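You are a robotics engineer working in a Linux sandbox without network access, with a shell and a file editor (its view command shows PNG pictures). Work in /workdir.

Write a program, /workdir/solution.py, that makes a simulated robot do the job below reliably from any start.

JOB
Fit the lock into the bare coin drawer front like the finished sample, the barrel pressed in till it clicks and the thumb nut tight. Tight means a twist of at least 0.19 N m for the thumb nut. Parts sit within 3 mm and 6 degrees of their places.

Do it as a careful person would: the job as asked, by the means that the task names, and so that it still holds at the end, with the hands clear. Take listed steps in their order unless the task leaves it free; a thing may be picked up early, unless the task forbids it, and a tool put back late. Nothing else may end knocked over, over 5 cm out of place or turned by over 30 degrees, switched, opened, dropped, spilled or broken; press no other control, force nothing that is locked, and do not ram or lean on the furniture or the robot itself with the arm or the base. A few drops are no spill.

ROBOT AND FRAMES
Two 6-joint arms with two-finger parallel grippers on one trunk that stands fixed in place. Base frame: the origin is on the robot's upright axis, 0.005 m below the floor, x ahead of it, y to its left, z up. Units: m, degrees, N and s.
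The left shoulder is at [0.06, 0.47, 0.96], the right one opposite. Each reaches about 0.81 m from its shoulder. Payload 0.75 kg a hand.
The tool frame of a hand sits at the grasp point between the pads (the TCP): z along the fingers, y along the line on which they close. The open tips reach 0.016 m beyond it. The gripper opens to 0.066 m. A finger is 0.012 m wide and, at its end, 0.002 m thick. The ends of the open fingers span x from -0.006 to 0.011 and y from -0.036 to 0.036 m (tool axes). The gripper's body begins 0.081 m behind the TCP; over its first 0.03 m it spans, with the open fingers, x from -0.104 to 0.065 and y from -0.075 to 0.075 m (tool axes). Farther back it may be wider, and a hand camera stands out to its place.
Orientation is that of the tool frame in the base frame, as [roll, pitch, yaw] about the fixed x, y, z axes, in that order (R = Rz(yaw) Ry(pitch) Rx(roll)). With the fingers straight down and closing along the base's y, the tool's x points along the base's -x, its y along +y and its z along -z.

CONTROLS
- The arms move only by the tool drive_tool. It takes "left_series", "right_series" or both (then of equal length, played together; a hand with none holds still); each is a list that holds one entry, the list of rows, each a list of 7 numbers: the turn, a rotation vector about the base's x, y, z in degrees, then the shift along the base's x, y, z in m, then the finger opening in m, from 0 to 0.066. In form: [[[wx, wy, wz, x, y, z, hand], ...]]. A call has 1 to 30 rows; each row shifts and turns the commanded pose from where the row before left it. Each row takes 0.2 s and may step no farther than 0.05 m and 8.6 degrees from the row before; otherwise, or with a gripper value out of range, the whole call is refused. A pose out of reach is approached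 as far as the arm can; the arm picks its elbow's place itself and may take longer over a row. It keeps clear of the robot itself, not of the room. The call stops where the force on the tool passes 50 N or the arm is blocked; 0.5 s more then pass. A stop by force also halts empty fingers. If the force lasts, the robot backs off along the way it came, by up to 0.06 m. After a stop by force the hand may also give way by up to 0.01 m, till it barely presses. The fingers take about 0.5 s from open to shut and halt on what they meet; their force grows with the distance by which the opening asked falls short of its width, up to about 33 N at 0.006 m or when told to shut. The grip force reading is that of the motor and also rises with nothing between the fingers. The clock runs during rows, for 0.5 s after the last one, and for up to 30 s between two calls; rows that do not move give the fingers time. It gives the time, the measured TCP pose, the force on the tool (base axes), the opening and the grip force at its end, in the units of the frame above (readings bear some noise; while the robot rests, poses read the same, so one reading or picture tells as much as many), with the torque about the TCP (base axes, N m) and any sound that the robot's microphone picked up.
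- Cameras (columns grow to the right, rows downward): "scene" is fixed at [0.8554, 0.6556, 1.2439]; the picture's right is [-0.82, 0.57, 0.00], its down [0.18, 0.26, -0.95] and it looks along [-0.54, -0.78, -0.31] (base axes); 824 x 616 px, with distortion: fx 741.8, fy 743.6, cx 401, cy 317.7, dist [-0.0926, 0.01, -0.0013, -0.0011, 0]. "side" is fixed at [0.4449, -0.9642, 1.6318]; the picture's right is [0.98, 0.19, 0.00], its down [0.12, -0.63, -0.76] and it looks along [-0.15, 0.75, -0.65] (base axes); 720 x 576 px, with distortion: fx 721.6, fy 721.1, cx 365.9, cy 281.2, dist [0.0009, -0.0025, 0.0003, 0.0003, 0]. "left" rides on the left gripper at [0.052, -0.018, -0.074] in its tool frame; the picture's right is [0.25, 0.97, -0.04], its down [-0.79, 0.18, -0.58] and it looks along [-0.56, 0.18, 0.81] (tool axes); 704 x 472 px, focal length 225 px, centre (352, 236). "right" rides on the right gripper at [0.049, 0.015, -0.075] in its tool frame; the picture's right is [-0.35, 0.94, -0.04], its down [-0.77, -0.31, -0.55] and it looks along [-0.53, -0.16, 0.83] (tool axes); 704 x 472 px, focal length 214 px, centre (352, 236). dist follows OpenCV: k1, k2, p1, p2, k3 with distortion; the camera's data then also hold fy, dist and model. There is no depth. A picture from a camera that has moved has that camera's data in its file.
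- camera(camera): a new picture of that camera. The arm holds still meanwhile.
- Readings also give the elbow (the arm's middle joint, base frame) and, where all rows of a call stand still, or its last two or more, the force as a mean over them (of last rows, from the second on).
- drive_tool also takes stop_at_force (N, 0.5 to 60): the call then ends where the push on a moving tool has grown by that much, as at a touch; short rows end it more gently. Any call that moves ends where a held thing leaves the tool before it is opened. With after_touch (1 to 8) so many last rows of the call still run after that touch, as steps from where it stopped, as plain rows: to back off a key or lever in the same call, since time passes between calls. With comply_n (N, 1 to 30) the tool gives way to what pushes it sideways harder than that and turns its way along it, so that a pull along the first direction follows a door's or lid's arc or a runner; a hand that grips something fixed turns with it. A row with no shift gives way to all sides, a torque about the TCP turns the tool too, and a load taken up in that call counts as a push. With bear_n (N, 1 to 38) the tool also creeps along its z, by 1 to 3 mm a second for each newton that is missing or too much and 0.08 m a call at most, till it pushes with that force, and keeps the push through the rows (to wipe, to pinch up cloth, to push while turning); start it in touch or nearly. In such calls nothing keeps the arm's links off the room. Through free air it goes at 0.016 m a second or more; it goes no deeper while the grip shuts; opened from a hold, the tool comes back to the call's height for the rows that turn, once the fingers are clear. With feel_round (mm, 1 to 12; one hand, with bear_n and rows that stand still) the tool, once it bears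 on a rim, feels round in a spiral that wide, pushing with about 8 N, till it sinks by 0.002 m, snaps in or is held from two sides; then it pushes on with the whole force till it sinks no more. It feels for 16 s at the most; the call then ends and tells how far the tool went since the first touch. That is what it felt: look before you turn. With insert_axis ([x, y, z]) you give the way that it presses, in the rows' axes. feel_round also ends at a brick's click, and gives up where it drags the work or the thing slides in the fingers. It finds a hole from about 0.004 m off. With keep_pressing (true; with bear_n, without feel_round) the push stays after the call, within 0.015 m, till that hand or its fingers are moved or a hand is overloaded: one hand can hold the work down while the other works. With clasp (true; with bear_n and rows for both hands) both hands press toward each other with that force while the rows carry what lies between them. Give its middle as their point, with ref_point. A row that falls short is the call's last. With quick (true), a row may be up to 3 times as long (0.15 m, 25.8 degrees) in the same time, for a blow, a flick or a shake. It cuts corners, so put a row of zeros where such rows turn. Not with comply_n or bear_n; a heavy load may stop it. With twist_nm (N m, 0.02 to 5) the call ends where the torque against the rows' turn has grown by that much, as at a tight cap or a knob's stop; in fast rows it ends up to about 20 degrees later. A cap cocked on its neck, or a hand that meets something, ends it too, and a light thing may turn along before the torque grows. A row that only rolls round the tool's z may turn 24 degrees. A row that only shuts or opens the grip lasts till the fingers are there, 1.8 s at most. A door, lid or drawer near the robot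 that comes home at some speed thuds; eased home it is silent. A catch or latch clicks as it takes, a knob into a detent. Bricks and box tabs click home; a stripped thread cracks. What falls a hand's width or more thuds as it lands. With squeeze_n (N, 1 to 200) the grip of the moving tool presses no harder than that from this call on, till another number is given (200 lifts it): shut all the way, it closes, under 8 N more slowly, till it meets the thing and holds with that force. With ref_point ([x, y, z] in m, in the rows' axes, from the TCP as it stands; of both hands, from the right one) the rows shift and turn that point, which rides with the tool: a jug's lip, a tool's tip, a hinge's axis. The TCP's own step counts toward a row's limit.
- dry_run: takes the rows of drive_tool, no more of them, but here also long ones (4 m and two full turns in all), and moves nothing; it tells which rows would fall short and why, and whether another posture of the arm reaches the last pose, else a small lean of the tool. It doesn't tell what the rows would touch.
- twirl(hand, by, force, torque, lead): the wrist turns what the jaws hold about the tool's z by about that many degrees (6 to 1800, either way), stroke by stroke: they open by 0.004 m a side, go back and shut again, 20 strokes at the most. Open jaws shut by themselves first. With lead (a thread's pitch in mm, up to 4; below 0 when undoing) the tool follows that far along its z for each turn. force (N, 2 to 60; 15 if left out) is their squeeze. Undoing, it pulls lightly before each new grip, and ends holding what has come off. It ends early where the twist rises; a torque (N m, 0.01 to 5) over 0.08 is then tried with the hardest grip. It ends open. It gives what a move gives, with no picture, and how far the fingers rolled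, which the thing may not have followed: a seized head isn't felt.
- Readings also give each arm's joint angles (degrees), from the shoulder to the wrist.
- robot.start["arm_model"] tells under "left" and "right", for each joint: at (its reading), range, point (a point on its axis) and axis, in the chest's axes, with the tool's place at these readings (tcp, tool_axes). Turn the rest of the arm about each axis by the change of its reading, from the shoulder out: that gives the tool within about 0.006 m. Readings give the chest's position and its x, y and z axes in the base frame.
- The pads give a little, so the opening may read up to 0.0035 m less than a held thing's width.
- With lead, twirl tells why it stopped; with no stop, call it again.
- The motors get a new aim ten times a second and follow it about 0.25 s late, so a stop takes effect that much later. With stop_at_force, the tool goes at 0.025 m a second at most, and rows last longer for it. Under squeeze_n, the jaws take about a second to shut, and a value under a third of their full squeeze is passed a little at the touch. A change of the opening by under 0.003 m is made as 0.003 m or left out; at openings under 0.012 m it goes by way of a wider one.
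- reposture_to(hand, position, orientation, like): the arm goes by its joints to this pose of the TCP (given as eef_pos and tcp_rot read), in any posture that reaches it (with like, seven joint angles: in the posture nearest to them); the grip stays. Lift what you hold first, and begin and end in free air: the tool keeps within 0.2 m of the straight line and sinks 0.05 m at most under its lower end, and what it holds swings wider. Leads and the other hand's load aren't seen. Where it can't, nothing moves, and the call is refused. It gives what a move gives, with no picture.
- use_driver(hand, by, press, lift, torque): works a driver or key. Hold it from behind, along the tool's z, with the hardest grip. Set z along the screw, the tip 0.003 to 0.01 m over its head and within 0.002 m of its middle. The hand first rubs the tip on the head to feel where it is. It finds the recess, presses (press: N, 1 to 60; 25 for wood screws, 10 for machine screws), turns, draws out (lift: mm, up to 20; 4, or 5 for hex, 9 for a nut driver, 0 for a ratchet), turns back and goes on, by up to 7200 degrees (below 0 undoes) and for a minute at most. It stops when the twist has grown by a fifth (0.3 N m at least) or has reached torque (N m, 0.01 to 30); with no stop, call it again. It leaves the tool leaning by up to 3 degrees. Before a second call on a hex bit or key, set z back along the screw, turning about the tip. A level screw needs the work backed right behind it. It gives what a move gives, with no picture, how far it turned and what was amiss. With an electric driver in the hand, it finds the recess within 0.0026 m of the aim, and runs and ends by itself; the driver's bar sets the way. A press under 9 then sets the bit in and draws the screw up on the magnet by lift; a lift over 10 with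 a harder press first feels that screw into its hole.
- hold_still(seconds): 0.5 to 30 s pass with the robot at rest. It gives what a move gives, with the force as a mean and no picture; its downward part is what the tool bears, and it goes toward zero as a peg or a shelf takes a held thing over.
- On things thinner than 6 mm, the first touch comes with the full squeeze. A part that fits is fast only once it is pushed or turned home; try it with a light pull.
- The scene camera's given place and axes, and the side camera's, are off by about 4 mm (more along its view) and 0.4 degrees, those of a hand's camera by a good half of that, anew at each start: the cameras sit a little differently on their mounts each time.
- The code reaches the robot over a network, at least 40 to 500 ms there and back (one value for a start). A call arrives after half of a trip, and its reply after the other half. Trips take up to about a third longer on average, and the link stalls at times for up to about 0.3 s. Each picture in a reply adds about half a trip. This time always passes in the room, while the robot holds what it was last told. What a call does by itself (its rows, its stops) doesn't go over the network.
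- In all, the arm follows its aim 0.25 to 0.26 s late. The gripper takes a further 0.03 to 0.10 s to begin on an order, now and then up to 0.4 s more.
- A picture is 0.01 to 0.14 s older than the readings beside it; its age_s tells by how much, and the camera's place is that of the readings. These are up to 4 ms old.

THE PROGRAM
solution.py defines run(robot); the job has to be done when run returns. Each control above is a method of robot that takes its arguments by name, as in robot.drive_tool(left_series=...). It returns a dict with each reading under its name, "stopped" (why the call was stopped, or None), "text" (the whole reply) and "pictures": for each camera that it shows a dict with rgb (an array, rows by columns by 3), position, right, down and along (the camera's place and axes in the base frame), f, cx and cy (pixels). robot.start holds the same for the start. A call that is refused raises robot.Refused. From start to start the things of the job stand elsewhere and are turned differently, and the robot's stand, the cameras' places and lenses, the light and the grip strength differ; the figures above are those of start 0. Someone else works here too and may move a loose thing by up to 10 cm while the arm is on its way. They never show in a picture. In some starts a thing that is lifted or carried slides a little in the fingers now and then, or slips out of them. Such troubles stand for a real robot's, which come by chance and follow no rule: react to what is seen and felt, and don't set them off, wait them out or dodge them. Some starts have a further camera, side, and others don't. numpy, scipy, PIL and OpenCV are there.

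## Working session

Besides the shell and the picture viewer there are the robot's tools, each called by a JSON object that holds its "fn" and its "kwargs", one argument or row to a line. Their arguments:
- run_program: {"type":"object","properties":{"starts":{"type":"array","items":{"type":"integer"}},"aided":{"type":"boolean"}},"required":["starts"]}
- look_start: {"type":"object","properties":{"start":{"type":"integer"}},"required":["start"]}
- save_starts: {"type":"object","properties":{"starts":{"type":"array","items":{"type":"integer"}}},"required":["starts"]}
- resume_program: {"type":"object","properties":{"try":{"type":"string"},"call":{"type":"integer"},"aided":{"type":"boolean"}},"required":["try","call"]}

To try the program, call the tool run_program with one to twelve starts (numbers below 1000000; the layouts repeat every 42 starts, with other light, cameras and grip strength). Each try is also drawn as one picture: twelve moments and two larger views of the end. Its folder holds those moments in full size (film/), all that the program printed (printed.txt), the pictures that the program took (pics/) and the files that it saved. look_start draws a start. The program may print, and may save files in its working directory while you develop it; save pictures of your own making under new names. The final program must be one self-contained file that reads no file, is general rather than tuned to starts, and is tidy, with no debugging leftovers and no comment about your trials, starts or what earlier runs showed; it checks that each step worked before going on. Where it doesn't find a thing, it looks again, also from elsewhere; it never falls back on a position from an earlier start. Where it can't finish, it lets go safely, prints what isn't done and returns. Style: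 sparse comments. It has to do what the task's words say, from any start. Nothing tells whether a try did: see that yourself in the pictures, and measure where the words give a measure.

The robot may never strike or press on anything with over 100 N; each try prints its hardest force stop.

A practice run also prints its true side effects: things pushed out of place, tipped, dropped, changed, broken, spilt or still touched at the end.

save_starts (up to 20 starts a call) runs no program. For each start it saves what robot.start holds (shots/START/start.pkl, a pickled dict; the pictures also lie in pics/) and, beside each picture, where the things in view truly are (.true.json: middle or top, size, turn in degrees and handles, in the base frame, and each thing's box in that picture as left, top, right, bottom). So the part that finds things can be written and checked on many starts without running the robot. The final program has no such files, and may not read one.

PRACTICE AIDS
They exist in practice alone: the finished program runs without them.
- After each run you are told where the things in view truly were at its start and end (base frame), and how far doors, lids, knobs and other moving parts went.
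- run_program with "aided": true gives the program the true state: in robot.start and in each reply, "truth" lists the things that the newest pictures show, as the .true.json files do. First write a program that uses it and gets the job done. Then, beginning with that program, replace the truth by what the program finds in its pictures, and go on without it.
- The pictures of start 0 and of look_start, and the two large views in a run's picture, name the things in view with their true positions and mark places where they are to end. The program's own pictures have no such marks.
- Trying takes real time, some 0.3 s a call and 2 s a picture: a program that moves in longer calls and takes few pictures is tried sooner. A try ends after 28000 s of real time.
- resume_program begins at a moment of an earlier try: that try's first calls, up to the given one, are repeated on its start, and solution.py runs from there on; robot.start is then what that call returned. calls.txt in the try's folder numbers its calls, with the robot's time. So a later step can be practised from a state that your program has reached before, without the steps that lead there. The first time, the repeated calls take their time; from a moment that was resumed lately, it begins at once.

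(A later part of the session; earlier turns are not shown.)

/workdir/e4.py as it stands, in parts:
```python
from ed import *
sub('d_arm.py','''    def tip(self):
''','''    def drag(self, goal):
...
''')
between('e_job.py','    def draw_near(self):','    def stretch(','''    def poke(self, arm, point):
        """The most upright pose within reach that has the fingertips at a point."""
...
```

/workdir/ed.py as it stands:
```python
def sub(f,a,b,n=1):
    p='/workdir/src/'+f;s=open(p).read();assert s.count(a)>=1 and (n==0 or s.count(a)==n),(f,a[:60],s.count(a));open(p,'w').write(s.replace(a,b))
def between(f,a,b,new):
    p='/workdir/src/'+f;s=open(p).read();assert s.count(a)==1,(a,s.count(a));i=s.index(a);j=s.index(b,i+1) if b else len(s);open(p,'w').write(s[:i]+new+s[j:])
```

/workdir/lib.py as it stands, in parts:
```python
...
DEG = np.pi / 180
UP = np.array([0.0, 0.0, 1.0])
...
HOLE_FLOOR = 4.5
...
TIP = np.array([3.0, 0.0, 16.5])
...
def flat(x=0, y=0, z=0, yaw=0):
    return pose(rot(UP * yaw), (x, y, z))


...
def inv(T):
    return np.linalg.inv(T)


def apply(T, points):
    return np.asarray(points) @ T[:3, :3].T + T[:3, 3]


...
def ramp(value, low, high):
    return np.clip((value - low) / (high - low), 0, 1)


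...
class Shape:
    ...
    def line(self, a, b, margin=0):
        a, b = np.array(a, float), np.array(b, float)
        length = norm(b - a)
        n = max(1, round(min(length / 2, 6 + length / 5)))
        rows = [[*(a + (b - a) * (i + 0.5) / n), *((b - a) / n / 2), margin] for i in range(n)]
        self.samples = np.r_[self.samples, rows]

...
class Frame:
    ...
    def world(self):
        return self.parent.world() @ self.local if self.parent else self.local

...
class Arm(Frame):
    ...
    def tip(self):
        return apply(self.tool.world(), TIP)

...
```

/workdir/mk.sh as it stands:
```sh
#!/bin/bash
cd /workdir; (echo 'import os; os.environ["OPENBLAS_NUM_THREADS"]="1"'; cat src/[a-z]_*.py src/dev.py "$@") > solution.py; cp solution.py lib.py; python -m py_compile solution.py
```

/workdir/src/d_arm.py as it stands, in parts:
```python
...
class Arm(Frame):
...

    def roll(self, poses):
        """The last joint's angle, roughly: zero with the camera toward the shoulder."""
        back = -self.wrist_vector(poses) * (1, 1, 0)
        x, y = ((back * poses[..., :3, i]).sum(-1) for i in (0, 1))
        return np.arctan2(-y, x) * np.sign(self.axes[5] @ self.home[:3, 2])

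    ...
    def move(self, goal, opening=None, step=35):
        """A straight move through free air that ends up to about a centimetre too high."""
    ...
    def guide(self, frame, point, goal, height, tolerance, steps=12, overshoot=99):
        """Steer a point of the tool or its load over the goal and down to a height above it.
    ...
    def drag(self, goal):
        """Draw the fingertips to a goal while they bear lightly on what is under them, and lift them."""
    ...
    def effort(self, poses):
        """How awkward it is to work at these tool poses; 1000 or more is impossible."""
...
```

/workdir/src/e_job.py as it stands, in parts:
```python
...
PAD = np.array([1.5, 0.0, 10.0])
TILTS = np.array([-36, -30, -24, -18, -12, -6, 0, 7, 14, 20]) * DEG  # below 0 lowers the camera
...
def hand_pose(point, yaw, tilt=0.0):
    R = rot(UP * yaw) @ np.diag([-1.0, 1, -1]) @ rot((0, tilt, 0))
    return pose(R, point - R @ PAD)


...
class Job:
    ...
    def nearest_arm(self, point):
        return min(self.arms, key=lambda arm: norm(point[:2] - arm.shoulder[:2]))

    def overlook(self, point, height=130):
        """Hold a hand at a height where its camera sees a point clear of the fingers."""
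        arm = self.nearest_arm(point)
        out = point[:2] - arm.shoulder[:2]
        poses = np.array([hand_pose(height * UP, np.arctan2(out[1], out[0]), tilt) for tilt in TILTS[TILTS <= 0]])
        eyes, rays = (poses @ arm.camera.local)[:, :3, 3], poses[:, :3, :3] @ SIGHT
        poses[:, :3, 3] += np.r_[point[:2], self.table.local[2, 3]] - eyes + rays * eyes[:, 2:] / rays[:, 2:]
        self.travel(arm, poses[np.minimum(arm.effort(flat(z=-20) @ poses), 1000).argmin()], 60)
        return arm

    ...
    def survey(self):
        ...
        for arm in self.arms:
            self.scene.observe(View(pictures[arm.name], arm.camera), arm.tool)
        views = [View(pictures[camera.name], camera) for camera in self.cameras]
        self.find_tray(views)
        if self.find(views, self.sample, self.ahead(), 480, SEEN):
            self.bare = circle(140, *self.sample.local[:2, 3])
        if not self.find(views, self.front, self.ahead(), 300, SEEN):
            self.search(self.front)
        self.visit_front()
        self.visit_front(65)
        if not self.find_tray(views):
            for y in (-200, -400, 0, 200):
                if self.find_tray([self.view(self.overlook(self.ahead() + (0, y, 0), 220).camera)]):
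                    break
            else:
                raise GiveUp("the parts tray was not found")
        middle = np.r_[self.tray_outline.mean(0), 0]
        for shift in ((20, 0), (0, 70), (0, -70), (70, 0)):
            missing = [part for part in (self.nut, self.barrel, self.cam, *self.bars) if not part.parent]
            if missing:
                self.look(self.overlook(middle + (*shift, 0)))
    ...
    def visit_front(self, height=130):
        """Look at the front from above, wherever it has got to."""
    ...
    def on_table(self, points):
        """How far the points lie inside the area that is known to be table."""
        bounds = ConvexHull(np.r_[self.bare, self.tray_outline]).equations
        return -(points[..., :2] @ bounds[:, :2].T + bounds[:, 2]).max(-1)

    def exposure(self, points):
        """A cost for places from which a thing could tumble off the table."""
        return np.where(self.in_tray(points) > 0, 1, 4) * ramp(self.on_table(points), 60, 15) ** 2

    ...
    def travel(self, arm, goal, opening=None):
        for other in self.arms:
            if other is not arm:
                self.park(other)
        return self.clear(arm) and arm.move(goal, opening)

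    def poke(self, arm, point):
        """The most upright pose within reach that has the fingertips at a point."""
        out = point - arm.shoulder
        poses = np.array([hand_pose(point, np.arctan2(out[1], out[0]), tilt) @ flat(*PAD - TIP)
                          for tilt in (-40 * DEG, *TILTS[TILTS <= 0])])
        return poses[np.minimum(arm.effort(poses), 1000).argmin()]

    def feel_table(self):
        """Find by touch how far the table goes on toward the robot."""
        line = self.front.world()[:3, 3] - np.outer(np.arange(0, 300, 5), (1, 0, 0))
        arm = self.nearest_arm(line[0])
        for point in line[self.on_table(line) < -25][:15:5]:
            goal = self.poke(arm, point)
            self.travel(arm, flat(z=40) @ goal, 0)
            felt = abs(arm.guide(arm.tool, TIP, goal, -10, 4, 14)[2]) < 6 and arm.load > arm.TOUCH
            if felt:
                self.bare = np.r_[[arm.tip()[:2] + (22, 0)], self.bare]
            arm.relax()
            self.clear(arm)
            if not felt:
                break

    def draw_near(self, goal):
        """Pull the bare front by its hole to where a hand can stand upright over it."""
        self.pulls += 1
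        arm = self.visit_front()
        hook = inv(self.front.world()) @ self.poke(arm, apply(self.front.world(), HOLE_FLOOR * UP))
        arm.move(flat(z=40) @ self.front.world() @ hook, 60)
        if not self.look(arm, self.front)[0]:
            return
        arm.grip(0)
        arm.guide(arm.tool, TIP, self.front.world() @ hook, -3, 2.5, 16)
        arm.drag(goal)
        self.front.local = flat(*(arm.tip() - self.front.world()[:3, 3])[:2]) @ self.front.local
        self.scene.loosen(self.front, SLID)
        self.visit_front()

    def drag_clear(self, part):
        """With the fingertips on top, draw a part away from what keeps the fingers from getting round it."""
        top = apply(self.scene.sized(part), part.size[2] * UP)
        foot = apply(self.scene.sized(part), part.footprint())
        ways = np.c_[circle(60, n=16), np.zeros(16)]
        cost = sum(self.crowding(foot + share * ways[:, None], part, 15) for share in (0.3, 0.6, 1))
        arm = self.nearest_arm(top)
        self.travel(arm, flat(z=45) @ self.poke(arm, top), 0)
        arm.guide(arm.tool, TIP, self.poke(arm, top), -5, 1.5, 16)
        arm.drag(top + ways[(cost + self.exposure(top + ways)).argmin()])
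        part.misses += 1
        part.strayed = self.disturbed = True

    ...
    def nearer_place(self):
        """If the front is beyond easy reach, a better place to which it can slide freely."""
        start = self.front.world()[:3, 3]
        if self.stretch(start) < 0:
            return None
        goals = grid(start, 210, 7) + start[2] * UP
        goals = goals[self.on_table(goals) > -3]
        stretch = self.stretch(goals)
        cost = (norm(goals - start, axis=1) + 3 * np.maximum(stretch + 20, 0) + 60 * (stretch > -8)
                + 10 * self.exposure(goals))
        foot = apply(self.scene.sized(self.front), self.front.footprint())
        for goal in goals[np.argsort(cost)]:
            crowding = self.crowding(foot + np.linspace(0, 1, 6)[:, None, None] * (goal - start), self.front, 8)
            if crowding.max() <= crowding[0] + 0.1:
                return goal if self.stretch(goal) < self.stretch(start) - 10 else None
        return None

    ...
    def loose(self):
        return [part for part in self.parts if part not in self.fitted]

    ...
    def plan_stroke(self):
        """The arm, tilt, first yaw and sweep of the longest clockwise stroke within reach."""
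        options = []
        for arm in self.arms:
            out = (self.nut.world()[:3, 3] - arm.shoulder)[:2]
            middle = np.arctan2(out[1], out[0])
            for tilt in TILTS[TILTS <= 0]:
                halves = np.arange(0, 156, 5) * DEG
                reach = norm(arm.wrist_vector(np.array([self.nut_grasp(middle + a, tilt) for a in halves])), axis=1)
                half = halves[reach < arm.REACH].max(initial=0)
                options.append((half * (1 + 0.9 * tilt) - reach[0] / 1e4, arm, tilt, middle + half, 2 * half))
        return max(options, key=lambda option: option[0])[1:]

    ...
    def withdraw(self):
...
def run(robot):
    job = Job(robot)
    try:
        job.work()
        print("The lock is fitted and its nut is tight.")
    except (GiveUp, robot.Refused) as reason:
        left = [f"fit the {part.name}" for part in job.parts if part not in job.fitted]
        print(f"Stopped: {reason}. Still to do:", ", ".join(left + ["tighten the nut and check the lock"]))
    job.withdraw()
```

View /workdir/tmp/a.png

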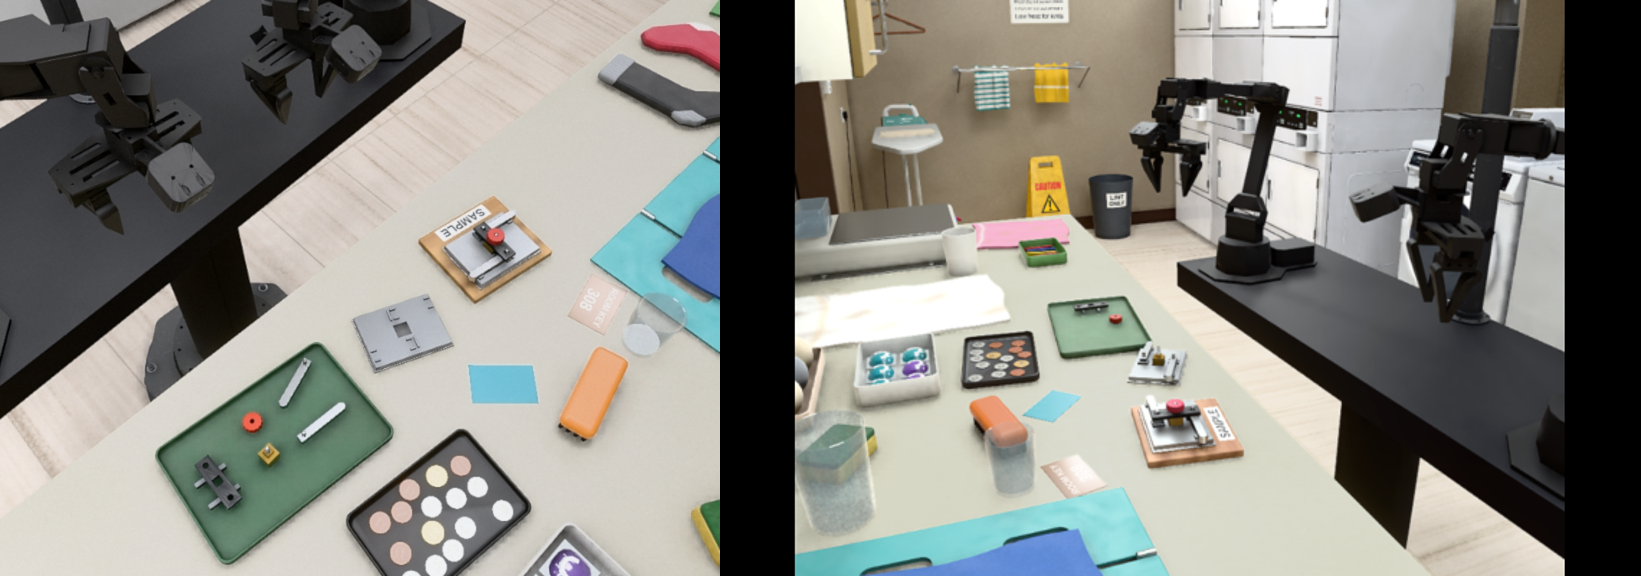

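```bash
cd /workdir; cat > e5.py <<'E'
from ed import *
sub('e_job.py','goals = goals[self.on_table(goals) > -3]','goals = goals[self.on_table(goals) > 5]')
sub('e_job.py','+ 10 * self.exposure(goals))','+ 150 * ramp(self.on_table(goals), 45, 0) ** 2)')
sub('e_job.py','''    def poke(self, arm, point):
        """The most upright pose within reach that has the fingertips at a point."""
        out = point - arm.shoulder
        poses = np.array([hand_pose(point, np.arctan2(out[1], out[0]), tilt) @ flat(*PAD - TIP)
                          for tilt in (-40 * DEG, *TILTS[TILTS <= 0])])
        return poses[np.minimum(arm.effort(poses), 1000).argmin()]
''','''    def poke(self, point, goal):
        """The arm and the most upright pose for putting the fingertips on a point and drawing them to a goal."""
        options = []
        for arm, tilt in product((self.nearest_arm(point), *self.arms), (-40 * DEG, *TILTS[TILTS <= 0])):
            T = hand_pose(point, arm.bearing(point), tilt) @ flat(*PAD - TIP)
            efforts = np.minimum(arm.effort(np.array([T, flat(*(goal - point)[:2]) @ T])), 1000)
            options.append((efforts @ (2, 1), arm, T))
        return min(options, key=lambda option: option[0])[1:]
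''')
sub('e_job.py','''        arm = self.nearest_arm(line[0])
        for point in line[self.on_table(line) < -25][:15:5]:
            goal = self.poke(arm, point)
''','''        for point in line[self.on_table(line) < -35][:12:4]:
            arm, goal = self.poke(point, point)
''')
sub('e_job.py','''        arm = self.visit_front()
        hook = inv(self.front.world()) @ self.poke(arm, apply(self.front.world(), HOLE_FLOOR * UP))
        arm.move(flat(z=40) @ self.front.world() @ hook, 60)
''','''        self.visit_front()
        arm, hook = self.poke(apply(self.front.world(), HOLE_FLOOR * UP), goal)
        hook = inv(self.front.world()) @ hook
        self.travel(arm, flat(z=40) @ self.front.world() @ hook, 60)
''')
sub('e_job.py','''        arm = self.nearest_arm(top)
        self.travel(arm, flat(z=45) @ self.poke(arm, top), 0)
        arm.guide(arm.tool, TIP, self.poke(arm, top), -5, 1.5, 16)
        arm.drag(top + ways[(cost + self.exposure(top + ways)).argmin()])
''','''        goal = top + ways[(cost + self.exposure(top + ways)).argmin()]
        arm, touch = self.poke(top, goal)
        self.travel(arm, flat(z=45) @ touch, 0)
        arm.guide(arm.tool, TIP, touch, -5, 1.5, 16)
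        arm.drag(goal)
''')
sub('d_arm.py','''    def roll(self, poses):''','''    def bearing(self, point):
        return np.arctan2(point[1] - self.shoulder[1], point[0] - self.shoulder[0])

    def roll(self, poses):''')
sub('e_job.py','''        out = point[:2] - arm.shoulder[:2]
        poses = np.array([hand_pose(height * UP, np.arctan2(out[1], out[0]), tilt) for tilt in TILTS[TILTS <= 0]])''','''        poses = np.array([hand_pose(height * UP, arm.bearing(point), tilt) for tilt in TILTS[TILTS <= 0]])''')
sub('e_job.py','''            out = (self.nut.world()[:3, 3] - arm.shoulder)[:2]
            middle = np.arctan2(out[1], out[0])
''','''            middle = arm.bearing(self.nut.world()[:3, 3])
''')
E
python e5.py; ./mk.sh; for s in "0 5 7 8 13 15" "20 21 23 35 1 6"; do (timeout 550 python fake.py $s 2>&1 | grep -v "^The lock" | tail -8) & done; wait; for i in 1 2; do (J=10 timeout 500 python fake.py 15 15 15 15 20 20 0 0 13 2>&1 | grep -v "^The lock" | tail -12) & done; wait
```

```text
20 667 5s D[464. -34.]40 e94 Rp18 Ri18 Rp12 Ri12 Rp18 Ri18 Rp24 Ri24 Rp12 Ri12 ~x18
21 572 5s D[421.  73.]-19 e102 Rp6 Rs6e87 Lp12 Li12 Rp Rse75 Lp12 Li12 Rp6 Rs6e75 Lp12 Li12 Rp Rse75 Lp18 Li18 Rp6 Rs6e87 Lp12 Li12 ~x8
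23 600 6s D[415.  66.]-17 e95 Rp7 Rs7e82 Lp12 Li12 Rp7 Rs7e82 Lp12 Li12 Rp6 Rs6e82 Lp12 Li12 Rp Rse70 Lp12 Li12 Rp6 Rs6e82 Lp12 Li12 ~x8
35 471 4s D[413. -68.]-20 e79 Rp Ri Rp Ri Rp Ri Rp Ri Rp Ri ~x8
1 560 5s Rp12 Rs12e102 Lp6 Li6 Rp12 Rs12e90 Lp Li Rp Rse90 Lp18 Li18 Rp12 Rs12e90 Lp Li Rp Rse90 Lp12 Li12 ~x8
6 557 5s Rp6 Rs6e123 Lp12 Li12 Rp6 Rs6e135 Lp12 Li12 Lp24 Ls24e135 Lp Li Rp Rse147 Lp18 Li18 Rp7 Rs7e123 Lp12 Li12 ~x8
0 555 5s D[435.  84.]-16 e92 Rp12 Rs12e75 Lp12 Li12 Rp24 Ri24 Rp12 Rs12e51 Lp6 Li6 Rp Rse99 Lp30 Li30 Rp30 Ri30 ~x8
5 572 5s D[465. 116.]-17 e115 Rp18 Rs18e89 Lp12 Li12 Rp12 Rs12e65 Lp12 Li12 Rp20 Rs20e77 Lp12 Li12 Rp12 Rs12e77 Lp12 Li12 Rp6 Rs6e77 Lp12 Li12 ~x8
7 490 4s D[357.  20.]-16 e79 Rp6 Ri6 Rp6 Ri6 Rp12 Ri12 Rp7 Ri7 Rp12 Ri12 ~x8
8 573 6s D[440.  91.]-18 e113 Rp12 Rs12e95 Lp12 Li12 Rp7 Rs7e83 Lp12 Li12 Rp6 Rs6e83 Lp12 Li12 Rp7 Rs7e95 Lp18 Li18 Rp7 Rs7e95 Lp12 Li12 ~x8
13 601 6s D[451. 103.]-18 e107 Rp12 Rs12e62 Lp6 Li6 Rp12 Rs12e50 Lp Li Rp12 Rs12e62 Lp12 Li12 Rp12 Rs12e62 Lp12 Li12 Rp6 Rs6e62 Lp12 Li12 ~x8
15 659 5s D[454. -27.]38 e72 Rp12 Ri12 Rp6 Ri6 Rp18 Ri18 Rp30 Ri30 Rp12 Ri12 ~x17
15 499 4s D[459. -57.]19 e76 Rp12 Ri12 Rp Ri Rp12 Ri12 Rp18 Ri18 Rp12 Ri12 ~x9
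15 560 6s D[451.  55.]15 e71 Rp6 Rs6e49 Lp18 Li18 Rp18 Ri18 Rp7 Rs7e49 Lp18 Li18 Rp6 Rs6e49 Lp18 Li18 Rp30 Ri30 ~x8
15 690 7s D[446.  36.]26 e80 Rp6 Rs6e61 Lp18 Li18 Rp18 Ri18 Rp Rse49 Lp18 Li18 Rp Rse49 Lp24 Li24 Rp24 Ri24 ~x15
15 735 7s D[469.  44.]36 e81 Rp12 Rs12e46 Lp18 Li18 Rp24 Ri24 Rp6 Rs6e46 Lp18 Li18 Rp6 Rs6e46 Lp24 Li24 Rp30 Ri30 ~x17
20 705 7s D[468.  62.]22 e82 Rp12 Rs12e53 Lp18 Li18 Rp30 Ri30 Rp6 Rs6e41 Lp18 Li18 Rp7 Rs7e53 Lp24 Li24 Rp6 Rs6e53 Lp18 Li18 ~x15
20 583 4s D[438. -37.]20 e63 Rp12 Ri12 Rp6 Ri6 Rp12 Ri12 Rp12 Ri12 Rp12 Ri12 ~x14
0 601 5s D[438.  87.]-17 e88 Rp12 Rs12e64 Lp12 Li12 Rp12 Rs12e52 Lp6 Li6 Rp12 Rs12e52 Lp12 Li12 Rp12 Rs12e40 Lp6 Li6 Rp6 Rs6e52 Lp6 Li6 ~x8
0 578 6s D[433.  83.]-17 e110 Rp12 Rs12e69 Lp6 Li6 Rp24 Ri24 Rp6 Rs6e45 Lp Li Rp Rse105 Lp30 Li30 Rp Rse81 Lp24 Li24 ~x8
13 602 6s D[451. 102.]-18 e103 Rp12 Rs12e67 Lp12 Li12 Rp12 Rs12e67 Lp12 Li12 Rp12 Rs12e55 Lp12 Li12 Rp12 Rs12e67 Lp12 Li12 Rp6 Rs6e67 Lp12 Li12 ~x8
15 727 7s D[462.  43.]32 e78 Rp7 Rs7e42 Lp18 Li18 Rp18 Ri18 Rp6 Rs6e42 Lp18 Li18 Rp Rse42 Lp18 Li18 Rp30 Ri30 ~x17
15 728 7s D[477.  56.]33 e78 Rp12 Rs12e46 Lp18 Li18 Rp24 Ri24 Rp12 Rs12e46 Lp18 Li18 Rp7 Rs7e46 Lp24 Li24 Rp30 Ri30 ~x17
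15 708 7s D[465.  49.]29 e74 Rp12 Rs12e57 Lp18 Li18 Rp24 Ri24 Rp7 Rs7e45 Lp18 Li18 Rp Rse45 Lp24 Li24 Rp30 Ri30 ~x16
15 481 4s D[432. -47.]9 e62 Rp6 Ri6 Rp12 Ri12 Rp12 Ri12 Rp7 Ri7 Rp6 Ri6 ~x8
20 575 6s D[463.  65.]17 e83 Rp12 Rs12e65 Lp18 Li18 Rp30 Ri30 Rp12 Rs12e53 Lp18 Li18 Rp7 Rs7e65 Lp24 Li24 Rp6 Rs6e65 Lp18 Li18 ~x8
20 578 4s D[443. -42.]20 e78 Rp12 Ri12 Rp6 Ri6 Rp12 Ri12 Rp12 Ri12 Rp12 Ri12 ~x14
0 601 5s D[438.  89.]-19 e90 Rp12 Rs12e75 Lp12 Li12 Rp12 Rs12e51 Lp6 Li6 Rp12 Rs12e51 Lp12 Li12 Rp6 Rs6e39 Lp12 Li12 Rp6 Rs6e51 Lp6 Li6 ~x8
0 556 5s D[435.  87.]-19 e87 Rp14 Rs14e77 Lp12 Li12 Rp30 Ri30 Rp6 Rs6e41 Lp6 Li6 Rp Rse101 Lp30 Li30 Rp36 Ri36 ~x8
13 602 6s D[443.  87.]-13 e86 Rp12 Rs12e70 Lp12 Li12 Rp12 Rs12e70 Lp18 Li18 Rp6 Rs6e58 Lp18 Li18 Rp12 Rs12e70 Lp18 Li18 Rp6 Rs6e70 Lp18 Li18 ~x8
```

```bash
cd /workdir; cat > e5.py <<'E'
from ed import *
sub('e_job.py','goals = goals[self.on_table(goals) > 5]','goals = goals[self.on_table(goals) > 10]')
sub('e_job.py','+ 150 * ramp(self.on_table(goals), 45, 0) ** 2)','+ 10 * self.exposure(goals))')
sub('e_job.py','self.bare = np.r_[[arm.tip()[:2] + (22, 0)], self.bare]','self.bare = np.r_[arm.tip()[:2] + [(28, -60), (28, 60)], self.bare]')
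E
python e5.py; ./mk.sh; for s in "0 13 15" "20 23"; do (timeout 550 python fake.py $s 2>&1 | grep -v "^The lock" | tail -8) & done; wait; for i in 1 2; do (J=10 timeout 500 python fake.py 15 15 15 20 20 0 13 2>&1 | grep -v "^The lock" | tail -12) & done; wait
```

```text
20 549 5s D[442.  67.]0 e71 Rp12 Rs12e79 Lp18 Li18 Rp24 Ri24 Rp6 Rs6e67 Lp18 Li18 Rp7 Rs7e79 Lp24 Li24 Rp30 Ri30 ~x8
23 600 6s D[422.  73.]-18 e102 Rp7 Rs7e82 Lp12 Li12 Rp Rse70 Lp12 Li12 Rp6 Rs6e70 Lp12 Li12 Rp Rse70 Lp12 Li12 Rp6 Rs6e82 Lp12 Li12 ~x8
0 555 5s D[435.  84.]-16 e92 Rp12 Rs12e75 Lp12 Li12 Rp24 Ri24 Rp12 Rs12e51 Lp6 Li6 Rp Rse99 Lp30 Li30 Rp30 Ri30 ~x8
13 601 6s D[451. 103.]-18 e107 Rp12 Rs12e74 Lp12 Li12 Rp12 Rs12e74 Lp12 Li12 Rp12 Rs12e62 Lp12 Li12 Rp12 Rs12e74 Lp12 Li12 Rp6 Rs6e74 Lp12 Li12 ~x8
15 559 6s D[433.  49.]8 e51 Rp18 Rs18e95 Lp18 Li18 Rp18 Ri18 Rp Rse47 Lp18 Li18 Rp Rse47 Lp18 Li18 Rp24 Ri24 ~x8
15 549 5s D[420.  39.]6 e56 D[408.  45.]-6 e44 Rp12 Rs12e88 Lp18 Li18 Rp12 Ri12 Rp24 Ri24 Rp Rse88 Lp24 Li24 Rp18 Ri18 ~x8
15 535 5s D[438.  48.]12 e50 Rp12 Rs12e82 Lp24 Li24 Rp18 Ri18 Rp30 Ri30 Rp12 Rs12e70 Lp30 Li30 Rp24 Ri24 ~x8
15 668 5s D[468. -39.]39 e81 Rp24 Ri24 Rp Rse163 Rp6 Ri6 Rp18 Ri18 Rp24 Ri24 Rp12 Ri12 ~x17
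20 468 4s D[430. -45.]9 e77 Rp6 Ri6 Rp Ri Rp6 Ri6 Rp7 Ri7 Rp6 Ri6 ~x8
20 550 5s D[441.  74.]-5 e66 Rp12 Rs12e65 Lp18 Li18 Rp24 Ri24 Rp12 Rs12e65 Lp18 Li18 Rp7 Rs7e65 Lp24 Li24 Rp30 Ri30 ~x8
0 602 5s D[442.  89.]-16 e98 Rp12 Rs12e76 Lp12 Li12 Rp12 Rs12e52 Lp6 Li6 Rp12 Rs12e52 Lp12 Li12 Rp Rse100 Lp30 Li30 Rp6 Rs6e64 Lp12 Li12 ~x8
13 601 5s D[446.  98.]-19 e107 Rp12 Rs12e80 Lp12 Li12 Rp12 Rs12e68 Lp12 Li12 Rp12 Rs12e68 Lp12 Li12 Rp12 Rs12e68 Lp12 Li12 Rp6 Rs6e68 Lp12 Li12 ~x8
15 606 5s D[449. -40.]25 e75 Rp12 Ri12 Rp6 Ri6 Rp12 Ri12 Rp18 Ri18 Rp12 Ri12 ~x15
15 480 4s D[432. -35.]17 e72 Rp12 Ri12 Rp Ri Rp12 Ri12 Rp12 Ri12 Rp6 Ri6 ~x8
15 559 6s D[448.  58.]11 e49 Rp12 Rs12e71 Lp24 Li24 Rp18 Ri18 Rp6 Rs6e47 Lp24 Li24 Rp Rse47 Lp24 Li24 Rp30 Ri30 ~x8
20 593 4s D[444. -41.]21 e83 Rp12 Ri12 Rp6 Ri6 Rp12 Ri12 Rp18 Ri18 Rp12 Ri12 ~x15
20 550 5s D[458.  74.]7 e73 Rp12 Rs12e69 Lp18 Li18 Rp30 Ri30 Rp12 Rs12e57 Lp18 Li18 Rp6 Rs6e57 Lp24 Li24 Rp36 Ri36 ~x8
0 604 6s D[437.  87.]-17 e88 Rp12 Rs12e58 Lp12 Li12 Rp12 Rs12e58 Lp12 Li12 Rp12 Rs12e58 Lp12 Li12 Rp Rse106 Lp36 Li36 Rp6 Rs6e58 Lp12 Li12 ~x8
13 600 5s D[444.  96.]-19 e103 Rp12 Rs12e84 Lp12 Li12 Rp12 Rs12e72 Lp12 Li12 Rp18 Rs18e72 Lp12 Li12 Rp12 Rs12e72 Lp12 Li12 Rp6 Rs6e72 Lp12 Li12 ~x8
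```

```bash
cd /workdir; cat > e5.py <<'E'
from ed import *
sub('e_job.py','''    except (GiveUp, robot.Refused) as reason:
        left = [f"fit the {part.name}" for part in job.parts if part not in job.fitted]
        print(f"Stopped: {reason}. Still to do:", ", ".join(left + ["tighten the nut and check the lock"]))
    job.withdraw()''','''    except (GiveUp, robot.Refused, np.linalg.LinAlgError) as reason:
        left = [f"fit the {part.name}" for part in job.loose()] + ["tighten the nut"] * (not job.tight)
        print(f"Stopped: {reason}. Still to do:", ", ".join(left + ["check the lock against the sample"]))
    try:
        job.withdraw()
    except robot.Refused as reason:
        print(f"The hands could not be taken clear: {reason}")''')
E
python e5.py; ./mk.sh; python fake.py 14 5 2>&1 | tail -4
```

```text
The lock is fitted and its nut is tight.
14 438 3s Rp Ri Rp Ri Rp Ri Rp Ri Rp Ri ~x8
The lock is fitted and its nut is tight.
5 572 5s D[465. 116.]-17 e115 Rp18 Rs18e89 Lp12 Li12 Rp12 Rs12e65 Lp12 Li12 Rp20 Rs20e77 Lp12 Li12 Rp12 Rs12e77 Lp12 Li12 Rp6 Rs6e77 Lp12 Li12 ~x8
```

{"fn": "run_program", "kwargs": {
  "starts": [99,62,42,55,141,104,49,63,65,77,92,89],
  "aided": true
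}}

```text
start 99: the program ran to its end; ended at 1585 s after 1054 calls; force stops 0; side effects: cl front hangs over the edge; picture: runs/032_start99/film.png
truly, at the start (base frame, m): bare coin drawer front middle [0.529, -0.02, 0.859], turned -117.0 degrees; locking bar middle [0.476, -0.175, 0.865], turned -74.0 degrees; locking bar middle [0.538, -0.189, 0.865], turned 82.0 degrees; lock cam middle [0.499, -0.327, 0.866], turned 84.0 degrees; lock barrel middle [0.52, -0.264, 0.874], turned 89.0 degrees; thumb nut middle [0.475, -0.248, 0.862], turned -136.0 degrees; green parts tray middle [0.514, -0.247, 0.858], turned -100.0 degrees; lock sample middle [0.53, 0.17, 0.877], turned -103.0 degrees; laundry token middle [0.67, -0.231, 0.856], turned 89.0 degrees; laundry token middle [0.672, -0.179, 0.856], turned 95.0 degrees; laundry token middle [0.681, -0.205, 0.856], turned -124.0 degrees; dollar coin middle [0.686, -0.144, 0.856], turned 110.0 degrees; laundry token middle [0.709, -0.24, 0.856], turned -56.0 degrees; quarter coin middle [0.703, -0.176, 0.856], turned 125.0 degrees; coin tray middle [0.715, -0.178, 0.858], turned 79.0 degrees; laundry token middle [0.699, -0.115, 0.856], turned 167.0 degrees
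truly, at the end (base frame, m): bare coin drawer front middle [0.396, 0.061, 0.859], turned -122.0 degrees; locking bar middle [0.391, 0.099, 0.872], turned 57.0 degrees; locking bar middle [0.402, 0.023, 0.872], turned -123.0 degrees; lock cam middle [0.396, 0.061, 0.876], turned -123.0 degrees; lock barrel middle [0.397, 0.061, 0.873], turned 146.0 degrees; thumb nut middle [0.397, 0.061, 0.885], turned -150.0 degrees; green parts tray middle [0.514, -0.247, 0.858], turned -100.0 degrees; lock sample middle [0.53, 0.17, 0.877], turned -103.0 degrees
The lock is fitted and its nut is tight.

start 62: the program ran to its end; ended at 1215 s after 915 calls; force stops 0; side effects: none; picture: runs/032_start62/film.png
truly, at the start (base frame, m): bare coin drawer front middle [0.51, -0.021, 0.863], turned -103.0 degrees; locking bar middle [0.45, -0.184, 0.869], turned -48.0 degrees; locking bar middle [0.515, -0.192, 0.869], turned 92.0 degrees; lock cam middle [0.478, -0.327, 0.869], turned 67.0 degrees; lock barrel middle [0.515, -0.276, 0.878], turned -65.0 degrees; thumb nut middle [0.452, -0.243, 0.865], turned -68.0 degrees; green parts tray middle [0.487, -0.242, 0.862], turned -94.0 degrees; lock sample middle [0.534, 0.212, 0.882], turned -89.0 degrees; laundry token middle [0.673, -0.204, 0.859], turned 95.0 degrees; laundry token middle [0.67, -0.148, 0.859], turned 101.0 degrees; laundry token middle [0.681, -0.175, 0.859], turned -119.0 degrees; dollar coin middle [0.681, -0.109, 0.859], turned 115.0 degrees
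truly, at the end (base frame, m): bare coin drawer front middle [0.406, 0.084, 0.863], turned -109.0 degrees; locking bar middle [0.391, 0.122, 0.877], turned 71.0 degrees; locking bar middle [0.42, 0.046, 0.877], turned -109.0 degrees; lock cam middle [0.405, 0.084, 0.881], turned -112.0 degrees; lock barrel middle [0.406, 0.084, 0.878], turned 69.0 degrees; thumb nut middle [0.405, 0.084, 0.891], turned -70.0 degrees; green parts tray middle [0.487, -0.242, 0.862], turned -94.0 degrees; lock sample middle [0.534, 0.212, 0.882], turned -89.0 degrees
The lock is fitted and its nut is tight.

start 42: the program ran to its end; ended at 1075 s after 942 calls; force stops 0; side effects: none; picture: runs/032_start42/film.png
truly, at the start (base frame, m): bare coin drawer front middle [0.503, 0.043, 0.874], turned -107.0 degrees; locking bar middle [0.425, -0.1, 0.88], turned -155.0 degrees; locking bar middle [0.498, -0.106, 0.88], turned 21.0 degrees; lock cam middle [0.448, -0.232, 0.881], turned -101.0 degrees; lock barrel middle [0.484, -0.156, 0.89], turned 2.0 degrees; thumb nut middle [0.44, -0.146, 0.877], turned -63.0 degrees; green parts tray middle [0.461, -0.154, 0.872], turned -100.0 degrees; lock sample middle [0.506, 0.245, 0.894], turned -87.0 degrees; laundry token middle [0.666, -0.13, 0.87], turned 93.0 degrees; laundry token middle [0.664, -0.077, 0.87], turned 99.0 degrees; laundry token middle [0.674, -0.103, 0.87], turned -120.0 degrees
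truly, at the end (base frame, m): bare coin drawer front middle [0.428, 0.093, 0.874], turned -113.0 degrees; locking bar middle [0.415, 0.133, 0.888], turned 68.0 degrees; locking bar middle [0.441, 0.053, 0.888], turned -113.0 degrees; lock cam middle [0.428, 0.093, 0.892], turned 66.0 degrees; lock barrel middle [0.428, 0.093, 0.89], turned 65.0 degrees; thumb nut middle [0.428, 0.093, 0.903], turned -141.0 degrees; lock sample middle [0.506, 0.246, 0.894], turned -88.0 degrees; green parts tray middle [0.462, -0.143, 0.872], turned -100.0 degrees
The lock is fitted and its nut is tight.

start 55: the program ran to its end; ended at 1015 s after 769 calls; force stops 0; side effects: none; picture: runs/032_start55/film.png
truly, at the start (base frame, m): bare coin drawer front middle [0.513, 0.034, 0.873], turned -93.0 degrees; locking bar middle [0.472, -0.126, 0.879], turned 95.0 degrees; locking bar middle [0.517, -0.139, 0.879], turned 72.0 degrees; lock cam middle [0.482, -0.289, 0.879], turned -103.0 degrees; lock barrel middle [0.521, -0.237, 0.888], turned 122.0 degrees; thumb nut middle [0.464, -0.209, 0.876], turned 10.0 degrees; green parts tray middle [0.483, -0.207, 0.871], turned -91.0 degrees; lock sample middle [0.486, 0.278, 0.893], turned -76.0 degrees; laundry token middle [0.657, -0.085, 0.869], turned 109.0 degrees; laundry token middle [0.668, -0.139, 0.869], turned 103.0 degrees; room key card middle [0.655, 0.156, 0.865], turned -59.0 degrees; laundry token middle [0.668, -0.012, 0.869], turned -179.0 degrees; laundry token middle [0.672, -0.11, 0.869], turned -110.0 degrees; dollar coin middle [0.663, -0.046, 0.87], turned 124.0 degrees
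truly, at the end (base frame, m): bare coin drawer front middle [0.436, 0.103, 0.873], turned -96.0 degrees; locking bar middle [0.46, 0.068, 0.887], turned -96.0 degrees; locking bar middle [0.413, 0.136, 0.887], turned 85.0 degrees; lock cam middle [0.436, 0.101, 0.891], turned 82.0 degrees; lock barrel middle [0.436, 0.102, 0.889], turned 172.0 degrees; thumb nut middle [0.436, 0.102, 0.901], turned 42.0 degrees; lock sample middle [0.486, 0.278, 0.893], turned -76.0 degrees; green parts tray middle [0.485, -0.207, 0.871], turned -92.0 degrees; room key card middle [0.641, 0.295, 0.865], turned -71.0 degrees
The lock is fitted and its nut is tight.

start 141: the program ran to its end; ended at 1202 s after 1010 calls; force stops 0; side effects: none; picture: runs/032_start141/film.png
truly, at the start (base frame, m): bare coin drawer front middle [0.529, -0.02, 0.859], turned -117.0 degrees; locking bar middle [0.476, -0.175, 0.865], turned -74.0 degrees; locking bar middle [0.538, -0.189, 0.865], turned 82.0 degrees; lock cam middle [0.499, -0.327, 0.866], turned 84.0 degrees; lock barrel middle [0.52, -0.264, 0.874], turned 89.0 degrees; thumb nut middle [0.475, -0.248, 0.862], turned -136.0 degrees; green parts tray middle [0.514, -0.247, 0.858], turned -100.0 degrees; lock sample middle [0.53, 0.17, 0.877], turned -103.0 degrees; laundry token middle [0.67, -0.231, 0.856], turned 89.0 degrees; laundry token middle [0.672, -0.179, 0.856], turned 95.0 degrees; laundry token middle [0.681, -0.205, 0.856], turned -124.0 degrees; dollar coin middle [0.686, -0.144, 0.856], turned 110.0 degrees; laundry token middle [0.709, -0.24, 0.856], turned -56.0 degrees; quarter coin middle [0.703, -0.176, 0.856], turned 125.0 degrees; coin tray middle [0.715, -0.178, 0.858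], turned 79.0 degrees; dollar coin middle [0.722, -0.198, 0.856], turned -92.0 degrees
truly, at the end (base frame, m): bare coin drawer front middle [0.413, -0.067, 0.859], turned -119.0 degrees; locking bar middle [0.421, -0.104, 0.872], turned -119.0 degrees; locking bar middle [0.406, -0.029, 0.872], turned 61.0 degrees; lock cam middle [0.414, -0.067, 0.876], turned 59.0 degrees; lock barrel middle [0.413, -0.067, 0.873], turned 148.0 degrees; thumb nut middle [0.414, -0.067, 0.885], turned -57.0 degrees; green parts tray middle [0.515, -0.247, 0.858], turned -100.0 degrees; lock sample middle [0.53, 0.17, 0.877], turned -103.0 degrees
The lock is fitted and its nut is tight.

start 104: the program ran to its end; ended at 837 s after 694 calls; force stops 0; side effects: none; picture: runs/032_start104/film.png
truly, at the start (base frame, m): bare coin drawer front middle [0.51, -0.021, 0.863], turned -103.0 degrees; locking bar middle [0.45, -0.184, 0.869], turned -48.0 degrees; locking bar middle [0.515, -0.192, 0.869], turned 92.0 degrees; lock cam middle [0.478, -0.327, 0.869], turned 67.0 degrees; lock barrel middle [0.515, -0.276, 0.878], turned -65.0 degrees; thumb nut middle [0.452, -0.243, 0.865], turned -68.0 degrees; green parts tray middle [0.487, -0.242, 0.862], turned -94.0 degrees; lock sample middle [0.534, 0.212, 0.882], turned -89.0 degrees
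truly, at the end (base frame, m): bare coin drawer front middle [0.425, 0.076, 0.863], turned -147.0 degrees; locking bar middle [0.436, 0.115, 0.877], turned 34.0 degrees; locking bar middle [0.414, 0.036, 0.877], turned -147.0 degrees; lock cam middle [0.425, 0.076, 0.881], turned -148.0 degrees; lock barrel middle [0.425, 0.076, 0.878], turned -59.0 degrees; thumb nut middle [0.426, 0.076, 0.891], turned -123.0 degrees; green parts tray middle [0.487, -0.241, 0.862], turned -94.0 degrees; lock sample middle [0.535, 0.213, 0.882], turned -89.0 degrees
The lock is fitted and its nut is tight.

start 49: the program ran to its end; ended at 803 s after 616 calls; force stops 0; side effects: none; picture: runs/032_start49/film.png
truly, at the start (base frame, m): bare coin drawer front middle [0.472, -0.014, 0.862], turned -70.0 degrees; locking bar middle [0.4, -0.163, 0.868], turned 139.0 degrees; locking bar middle [0.453, -0.183, 0.868], turned -81.0 degrees; lock cam middle [0.408, -0.307, 0.869], turned -108.0 degrees; lock barrel middle [0.424, -0.259, 0.877], turned -99.0 degrees; thumb nut middle [0.392, -0.232, 0.864], turned 110.0 degrees; green parts tray middle [0.414, -0.228, 0.861], turned -96.0 degrees; lock sample middle [0.422, 0.186, 0.881], turned -70.0 degrees; laundry token middle [0.614, -0.194, 0.858], turned 99.0 degrees; laundry token middle [0.607, -0.138, 0.858], turned 105.0 degrees; laundry token middle [0.62, -0.164, 0.858], turned -114.0 degrees; dollar coin middle [0.614, -0.098, 0.858], turned 120.0 degrees; laundry token middle [0.652, -0.197, 0.858], turned -46.0 degrees; room key card middle [0.596, 0.057, 0.854], turned -42.0 degrees; quarter coin middle [0.636, -0.129, 0.858], turned 135.0 degrees; coin tray middle [0.647, -0.129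, 0.86], turned 89.0 degrees
truly, at the end (base frame, m): bare coin drawer front middle [0.369, 0.022, 0.862], turned -76.0 degrees; locking bar middle [0.336, 0.045, 0.876], turned 104.0 degrees; locking bar middle [0.402, -0.001, 0.876], turned -76.0 degrees; lock cam middle [0.369, 0.022, 0.88], turned -75.0 degrees; lock barrel middle [0.369, 0.022, 0.877], turned -77.0 degrees; thumb nut middle [0.369, 0.021, 0.89], turned -93.0 degrees; green parts tray middle [0.414, -0.228, 0.861], turned -96.0 degrees; lock sample middle [0.422, 0.187, 0.881], turned -71.0 degrees; laundry token middle [0.614, -0.194, 0.858], turned 99.0 degrees; room key card middle [0.608, 0.174, 0.854], turned -145.0 degrees; laundry token middle [0.62, -0.164, 0.858], turned -114.0 degrees; laundry token middle [0.607, -0.138, 0.858], turned 105.0 degrees
The lock is fitted and its nut is tight.

start 63: the program ran to its end; ended at 1268 s after 782 calls; force stops 0; side effects: none; picture: runs/032_start63/film.png
truly, at the start (base frame, m): bare coin drawer front middle [0.44, 0.048, 0.868], turned -99.0 degrees; locking bar middle [0.381, -0.127, 0.875], turned 94.0 degrees; locking bar middle [0.453, -0.106, 0.875], turned 68.0 degrees; lock cam middle [0.448, -0.259, 0.875], turned 107.0 degrees; lock barrel middle [0.451, -0.181, 0.884], turned -43.0 degrees; thumb nut middle [0.396, -0.201, 0.871], turned -18.0 degrees; green parts tray middle [0.442, -0.175, 0.867], turned -87.0 degrees; laundry token middle [0.605, -0.135, 0.865], turned 88.0 degrees; lock sample middle [0.476, 0.268, 0.888], turned -70.0 degrees; laundry token middle [0.61, -0.076, 0.865], turned 93.0 degrees; laundry token middle [0.618, -0.106, 0.865], turned -126.0 degrees; laundry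 token middle [0.644, -0.146, 0.865], turned -57.0 degrees; dollar coin middle [0.626, -0.037, 0.865], turned 108.0 degrees; quarter coin middle [0.642, -0.074, 0.865], turned 123.0 degrees; coin tray middle [0.653, -0.076, 0.867], turned 77.0 degrees; dollar coin middle [0.659, -0.099, 0.865], turned -94.0 degrees
truly, at the end (base frame, m): bare coin drawer front middle [0.427, 0.084, 0.868], turned -117.0 degrees; locking bar middle [0.417, 0.124, 0.882], turned 63.0 degrees; locking bar middle [0.437, 0.043, 0.882], turned -117.0 degrees; lock cam middle [0.427, 0.084, 0.887], turned -119.0 degrees; lock barrel middle [0.427, 0.084, 0.884], turned 61.0 degrees; thumb nut middle [0.428, 0.084, 0.897], turned -96.0 degrees; lock sample middle [0.476, 0.268, 0.888], turned -70.0 degrees; green parts tray middle [0.442, -0.175, 0.867], turned -87.0 degrees; room key card middle [0.608, 0.326, 0.86], turned -94.0 degrees; room key card middle [0.609, 0.151, 0.86], turned -73.0 degrees
The lock is fitted and its nut is tight.

start 65: the program ran to its end; ended at 937 s after 756 calls; force stops 0; side effects: none; picture: runs/032_start65/film.png
truly, at the start (base frame, m): bare coin drawer front middle [0.469, 0.019, 0.871], turned -81.0 degrees; locking bar middle [0.452, -0.148, 0.877], turned 21.0 degrees; locking bar middle [0.505, -0.138, 0.877], turned 90.0 degrees; lock cam middle [0.493, -0.268, 0.878], turned -89.0 degrees; lock barrel middle [0.501, -0.202, 0.886], turned -171.0 degrees; thumb nut middle [0.437, -0.214, 0.874], turned 91.0 degrees; green parts tray middle [0.483, -0.192, 0.87], turned -86.0 degrees; lock sample middle [0.437, 0.259, 0.89], turned -103.0 degrees; laundry token middle [0.654, -0.091, 0.868], turned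 114.0 degrees; laundry token middle [0.668, -0.141, 0.868], turned 108.0 degrees
truly, at the end (base frame, m): bare coin drawer front middle [0.421, 0.108, 0.871], turned -90.0 degrees; locking bar middle [0.396, 0.136, 0.884], turned 90.0 degrees; locking bar middle [0.446, 0.077, 0.884], turned -91.0 degrees; lock cam middle [0.421, 0.107, 0.888], turned 89.0 degrees; lock barrel middle [0.421, 0.107, 0.886], turned -93.0 degrees; thumb nut middle [0.421, 0.107, 0.898], turned 32.0 degrees; lock sample middle [0.437, 0.259, 0.89], turned -103.0 degrees; green parts tray middle [0.483, -0.192, 0.87], turned -86.0 degrees; room key card middle [0.642, 0.286, 0.864], turned -108.0 degrees
The lock is fitted and its nut is tight.

start 77: the program ran to its end; ended at 866 s after 743 calls; force stops 0; side effects: none; picture: runs/032_start77/film.png
truly, at the start (base frame, m): bare coin drawer front middle [0.461, -0.007, 0.874], turned -71.0 degrees; locking bar middle [0.408, -0.219, 0.88], turned 86.0 degrees; locking bar middle [0.455, -0.25, 0.88], turned -125.0 degrees; lock cam middle [0.414, -0.376, 0.88], turned 53.0 degrees; lock barrel middle [0.471, -0.315, 0.889], turned 110.0 degrees; thumb nut middle [0.418, -0.308, 0.876], turned 153.0 degrees; green parts tray middle [0.431, -0.303, 0.872], turned -102.0 degrees; laundry token middle [0.628, -0.249, 0.871], turned 95.0 degrees; laundry token middle [0.637, -0.219, 0.871], turned -118.0 degrees; lock sample middle [0.517, 0.227, 0.893], turned -75.0 degrees; laundry token middle [0.665, -0.254, 0.871], turned -50.0 degrees; laundry token middle [0.626, -0.192, 0.871], turned 101.0 degrees; quarter coin middle [0.692, -0.267, 0.871], turned -161.0 degrees; quarter coin middle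 [0.655, -0.185, 0.871], turned 131.0 degrees; dollar coin middle [0.674, -0.206, 0.871], turned -86.0 degrees; dollar coin middle [0.636, -0.153, 0.871], turned 116.0 degrees
truly, at the end (base frame, m): bare coin drawer front middle [0.408, -0.077, 0.874], turned -82.0 degrees; locking bar middle [0.378, -0.05, 0.887], turned 98.0 degrees; locking bar middle [0.438, -0.103, 0.887], turned -82.0 degrees; lock cam middle [0.408, -0.077, 0.892], turned 98.0 degrees; lock barrel middle [0.408, -0.077, 0.889], turned 97.0 degrees; thumb nut middle [0.408, -0.077, 0.902], turned -137.0 degrees; green parts tray middle [0.431, -0.303, 0.872], turned -102.0 degrees; lock sample middle [0.517, 0.227, 0.893], turned -75.0 degrees; laundry token middle [0.628, -0.249, 0.871], turned 95.0 degrees; laundry token middle [0.637, -0.219, 0.871], turned -118.0 degrees; laundry token middle [0.626, -0.192, 0.871], turned 101.0 degrees
The lock is fitted and its nut is tight.

start 92: the program ran to its end; ended at 1008 s after 852 calls; force stops 0; side effects: none; picture: runs/032_start92/film.png
truly, at the start (base frame, m): bare coin drawer front middle [0.478, 0.078, 0.861], turned -92.0 degrees; locking bar middle [0.426, -0.175, 0.867], turned -98.0 degrees; locking bar middle [0.492, -0.135, 0.867], turned 98.0 degrees; lock cam middle [0.499, -0.286, 0.867], turned 109.0 degrees; lock barrel middle [0.51, -0.209, 0.877], turned 103.0 degrees; thumb nut middle [0.462, -0.228, 0.863], turned -176.0 degrees; green parts tray middle [0.477, -0.21, 0.859], turned -76.0 degrees; lock sample middle [0.458, 0.263, 0.881], turned -71.0 degrees; laundry token middle [0.641, -0.157, 0.857], turned 102.0 degrees; laundry token middle [0.631, -0.103, 0.857], turned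 108.0 degrees; laundry token middle [0.647, -0.128, 0.857], turned -112.0 degrees; dollar coin middle [0.638, -0.065, 0.857], turned 123.0 degrees; laundry token middle [0.683, -0.158, 0.857], turned -43.0 degrees; quarter coin middle [0.663, -0.094, 0.857], turned 138.0 degrees; coin tray middle [0.675, -0.094, 0.859], turned 92.0 degrees; laundry token middle [0.645, -0.032, 0.857], turned 180.0 degrees
truly, at the end (base frame, m): bare coin drawer front middle [0.436, 0.1, 0.861], turned -95.0 degrees; locking bar middle [0.412, 0.135, 0.875], turned 86.0 degrees; locking bar middle [0.461, 0.066, 0.875], turned -95.0 degrees; lock cam middle [0.436, 0.1, 0.879], turned -96.0 degrees; lock barrel middle [0.436, 0.1, 0.877], turned 174.0 degrees; thumb nut middle [0.437, 0.1, 0.89], turned -116.0 degrees; lock sample middle [0.458, 0.267, 0.881], turned -72.0 degrees; green parts tray middle [0.48, -0.208, 0.859], turned -77.0 degrees; room key card middle [0.598, 0.217, 0.853], turned -85.0 degrees; dosing cup middle [0.668, 0.274, 0.887], turned 41.0 degrees
The lock is fitted and its nut is tight.

start 89: the program ran to its end; ended at 857 s after 722 calls; force stops 0; side effects: none; picture: runs/032_start89/film.png
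truly, at the start (base frame, m): bare coin drawer front middle [0.489, 0.117, 0.859], turned -92.0 degrees; locking bar middle [0.472, -0.132, 0.865], turned -21.0 degrees; locking bar middle [0.524, -0.095, 0.865], turned 103.0 degrees; lock cam middle [0.515, -0.262, 0.866], turned -116.0 degrees; lock barrel middle [0.533, -0.198, 0.875], turned 32.0 degrees; thumb nut middle [0.475, -0.181, 0.862], turned -61.0 degrees; lock sample middle [0.481, 0.286, 0.879], turned -96.0 degrees; room key card middle [0.646, 0.127, 0.851], turned 73.0 degrees; green parts tray middle [0.498, -0.174, 0.858], turned -83.0 degrees; laundry token middle [0.688, -0.002, 0.856], turned -178.0 degrees; dollar coin middle [0.683, -0.036, 0.856], turned 125.0 degrees
truly, at the end (base frame, m): bare coin drawer front middle [0.461, 0.119, 0.859], turned -93.0 degrees; locking bar middle [0.487, 0.086, 0.873], turned -93.0 degrees; locking bar middle [0.436, 0.152, 0.873], turned 87.0 degrees; lock cam middle [0.462, 0.119, 0.877], turned 86.0 degrees; lock barrel middle [0.462, 0.119, 0.875], turned 86.0 degrees; thumb nut middle [0.462, 0.119, 0.887], turned 26.0 degrees; lock sample middle [0.481, 0.286, 0.879], turned -96.0 degrees; green parts tray middle [0.498, -0.174, 0.858], turned -83.0 degrees
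The lock is fitted and its nut is tight.
```

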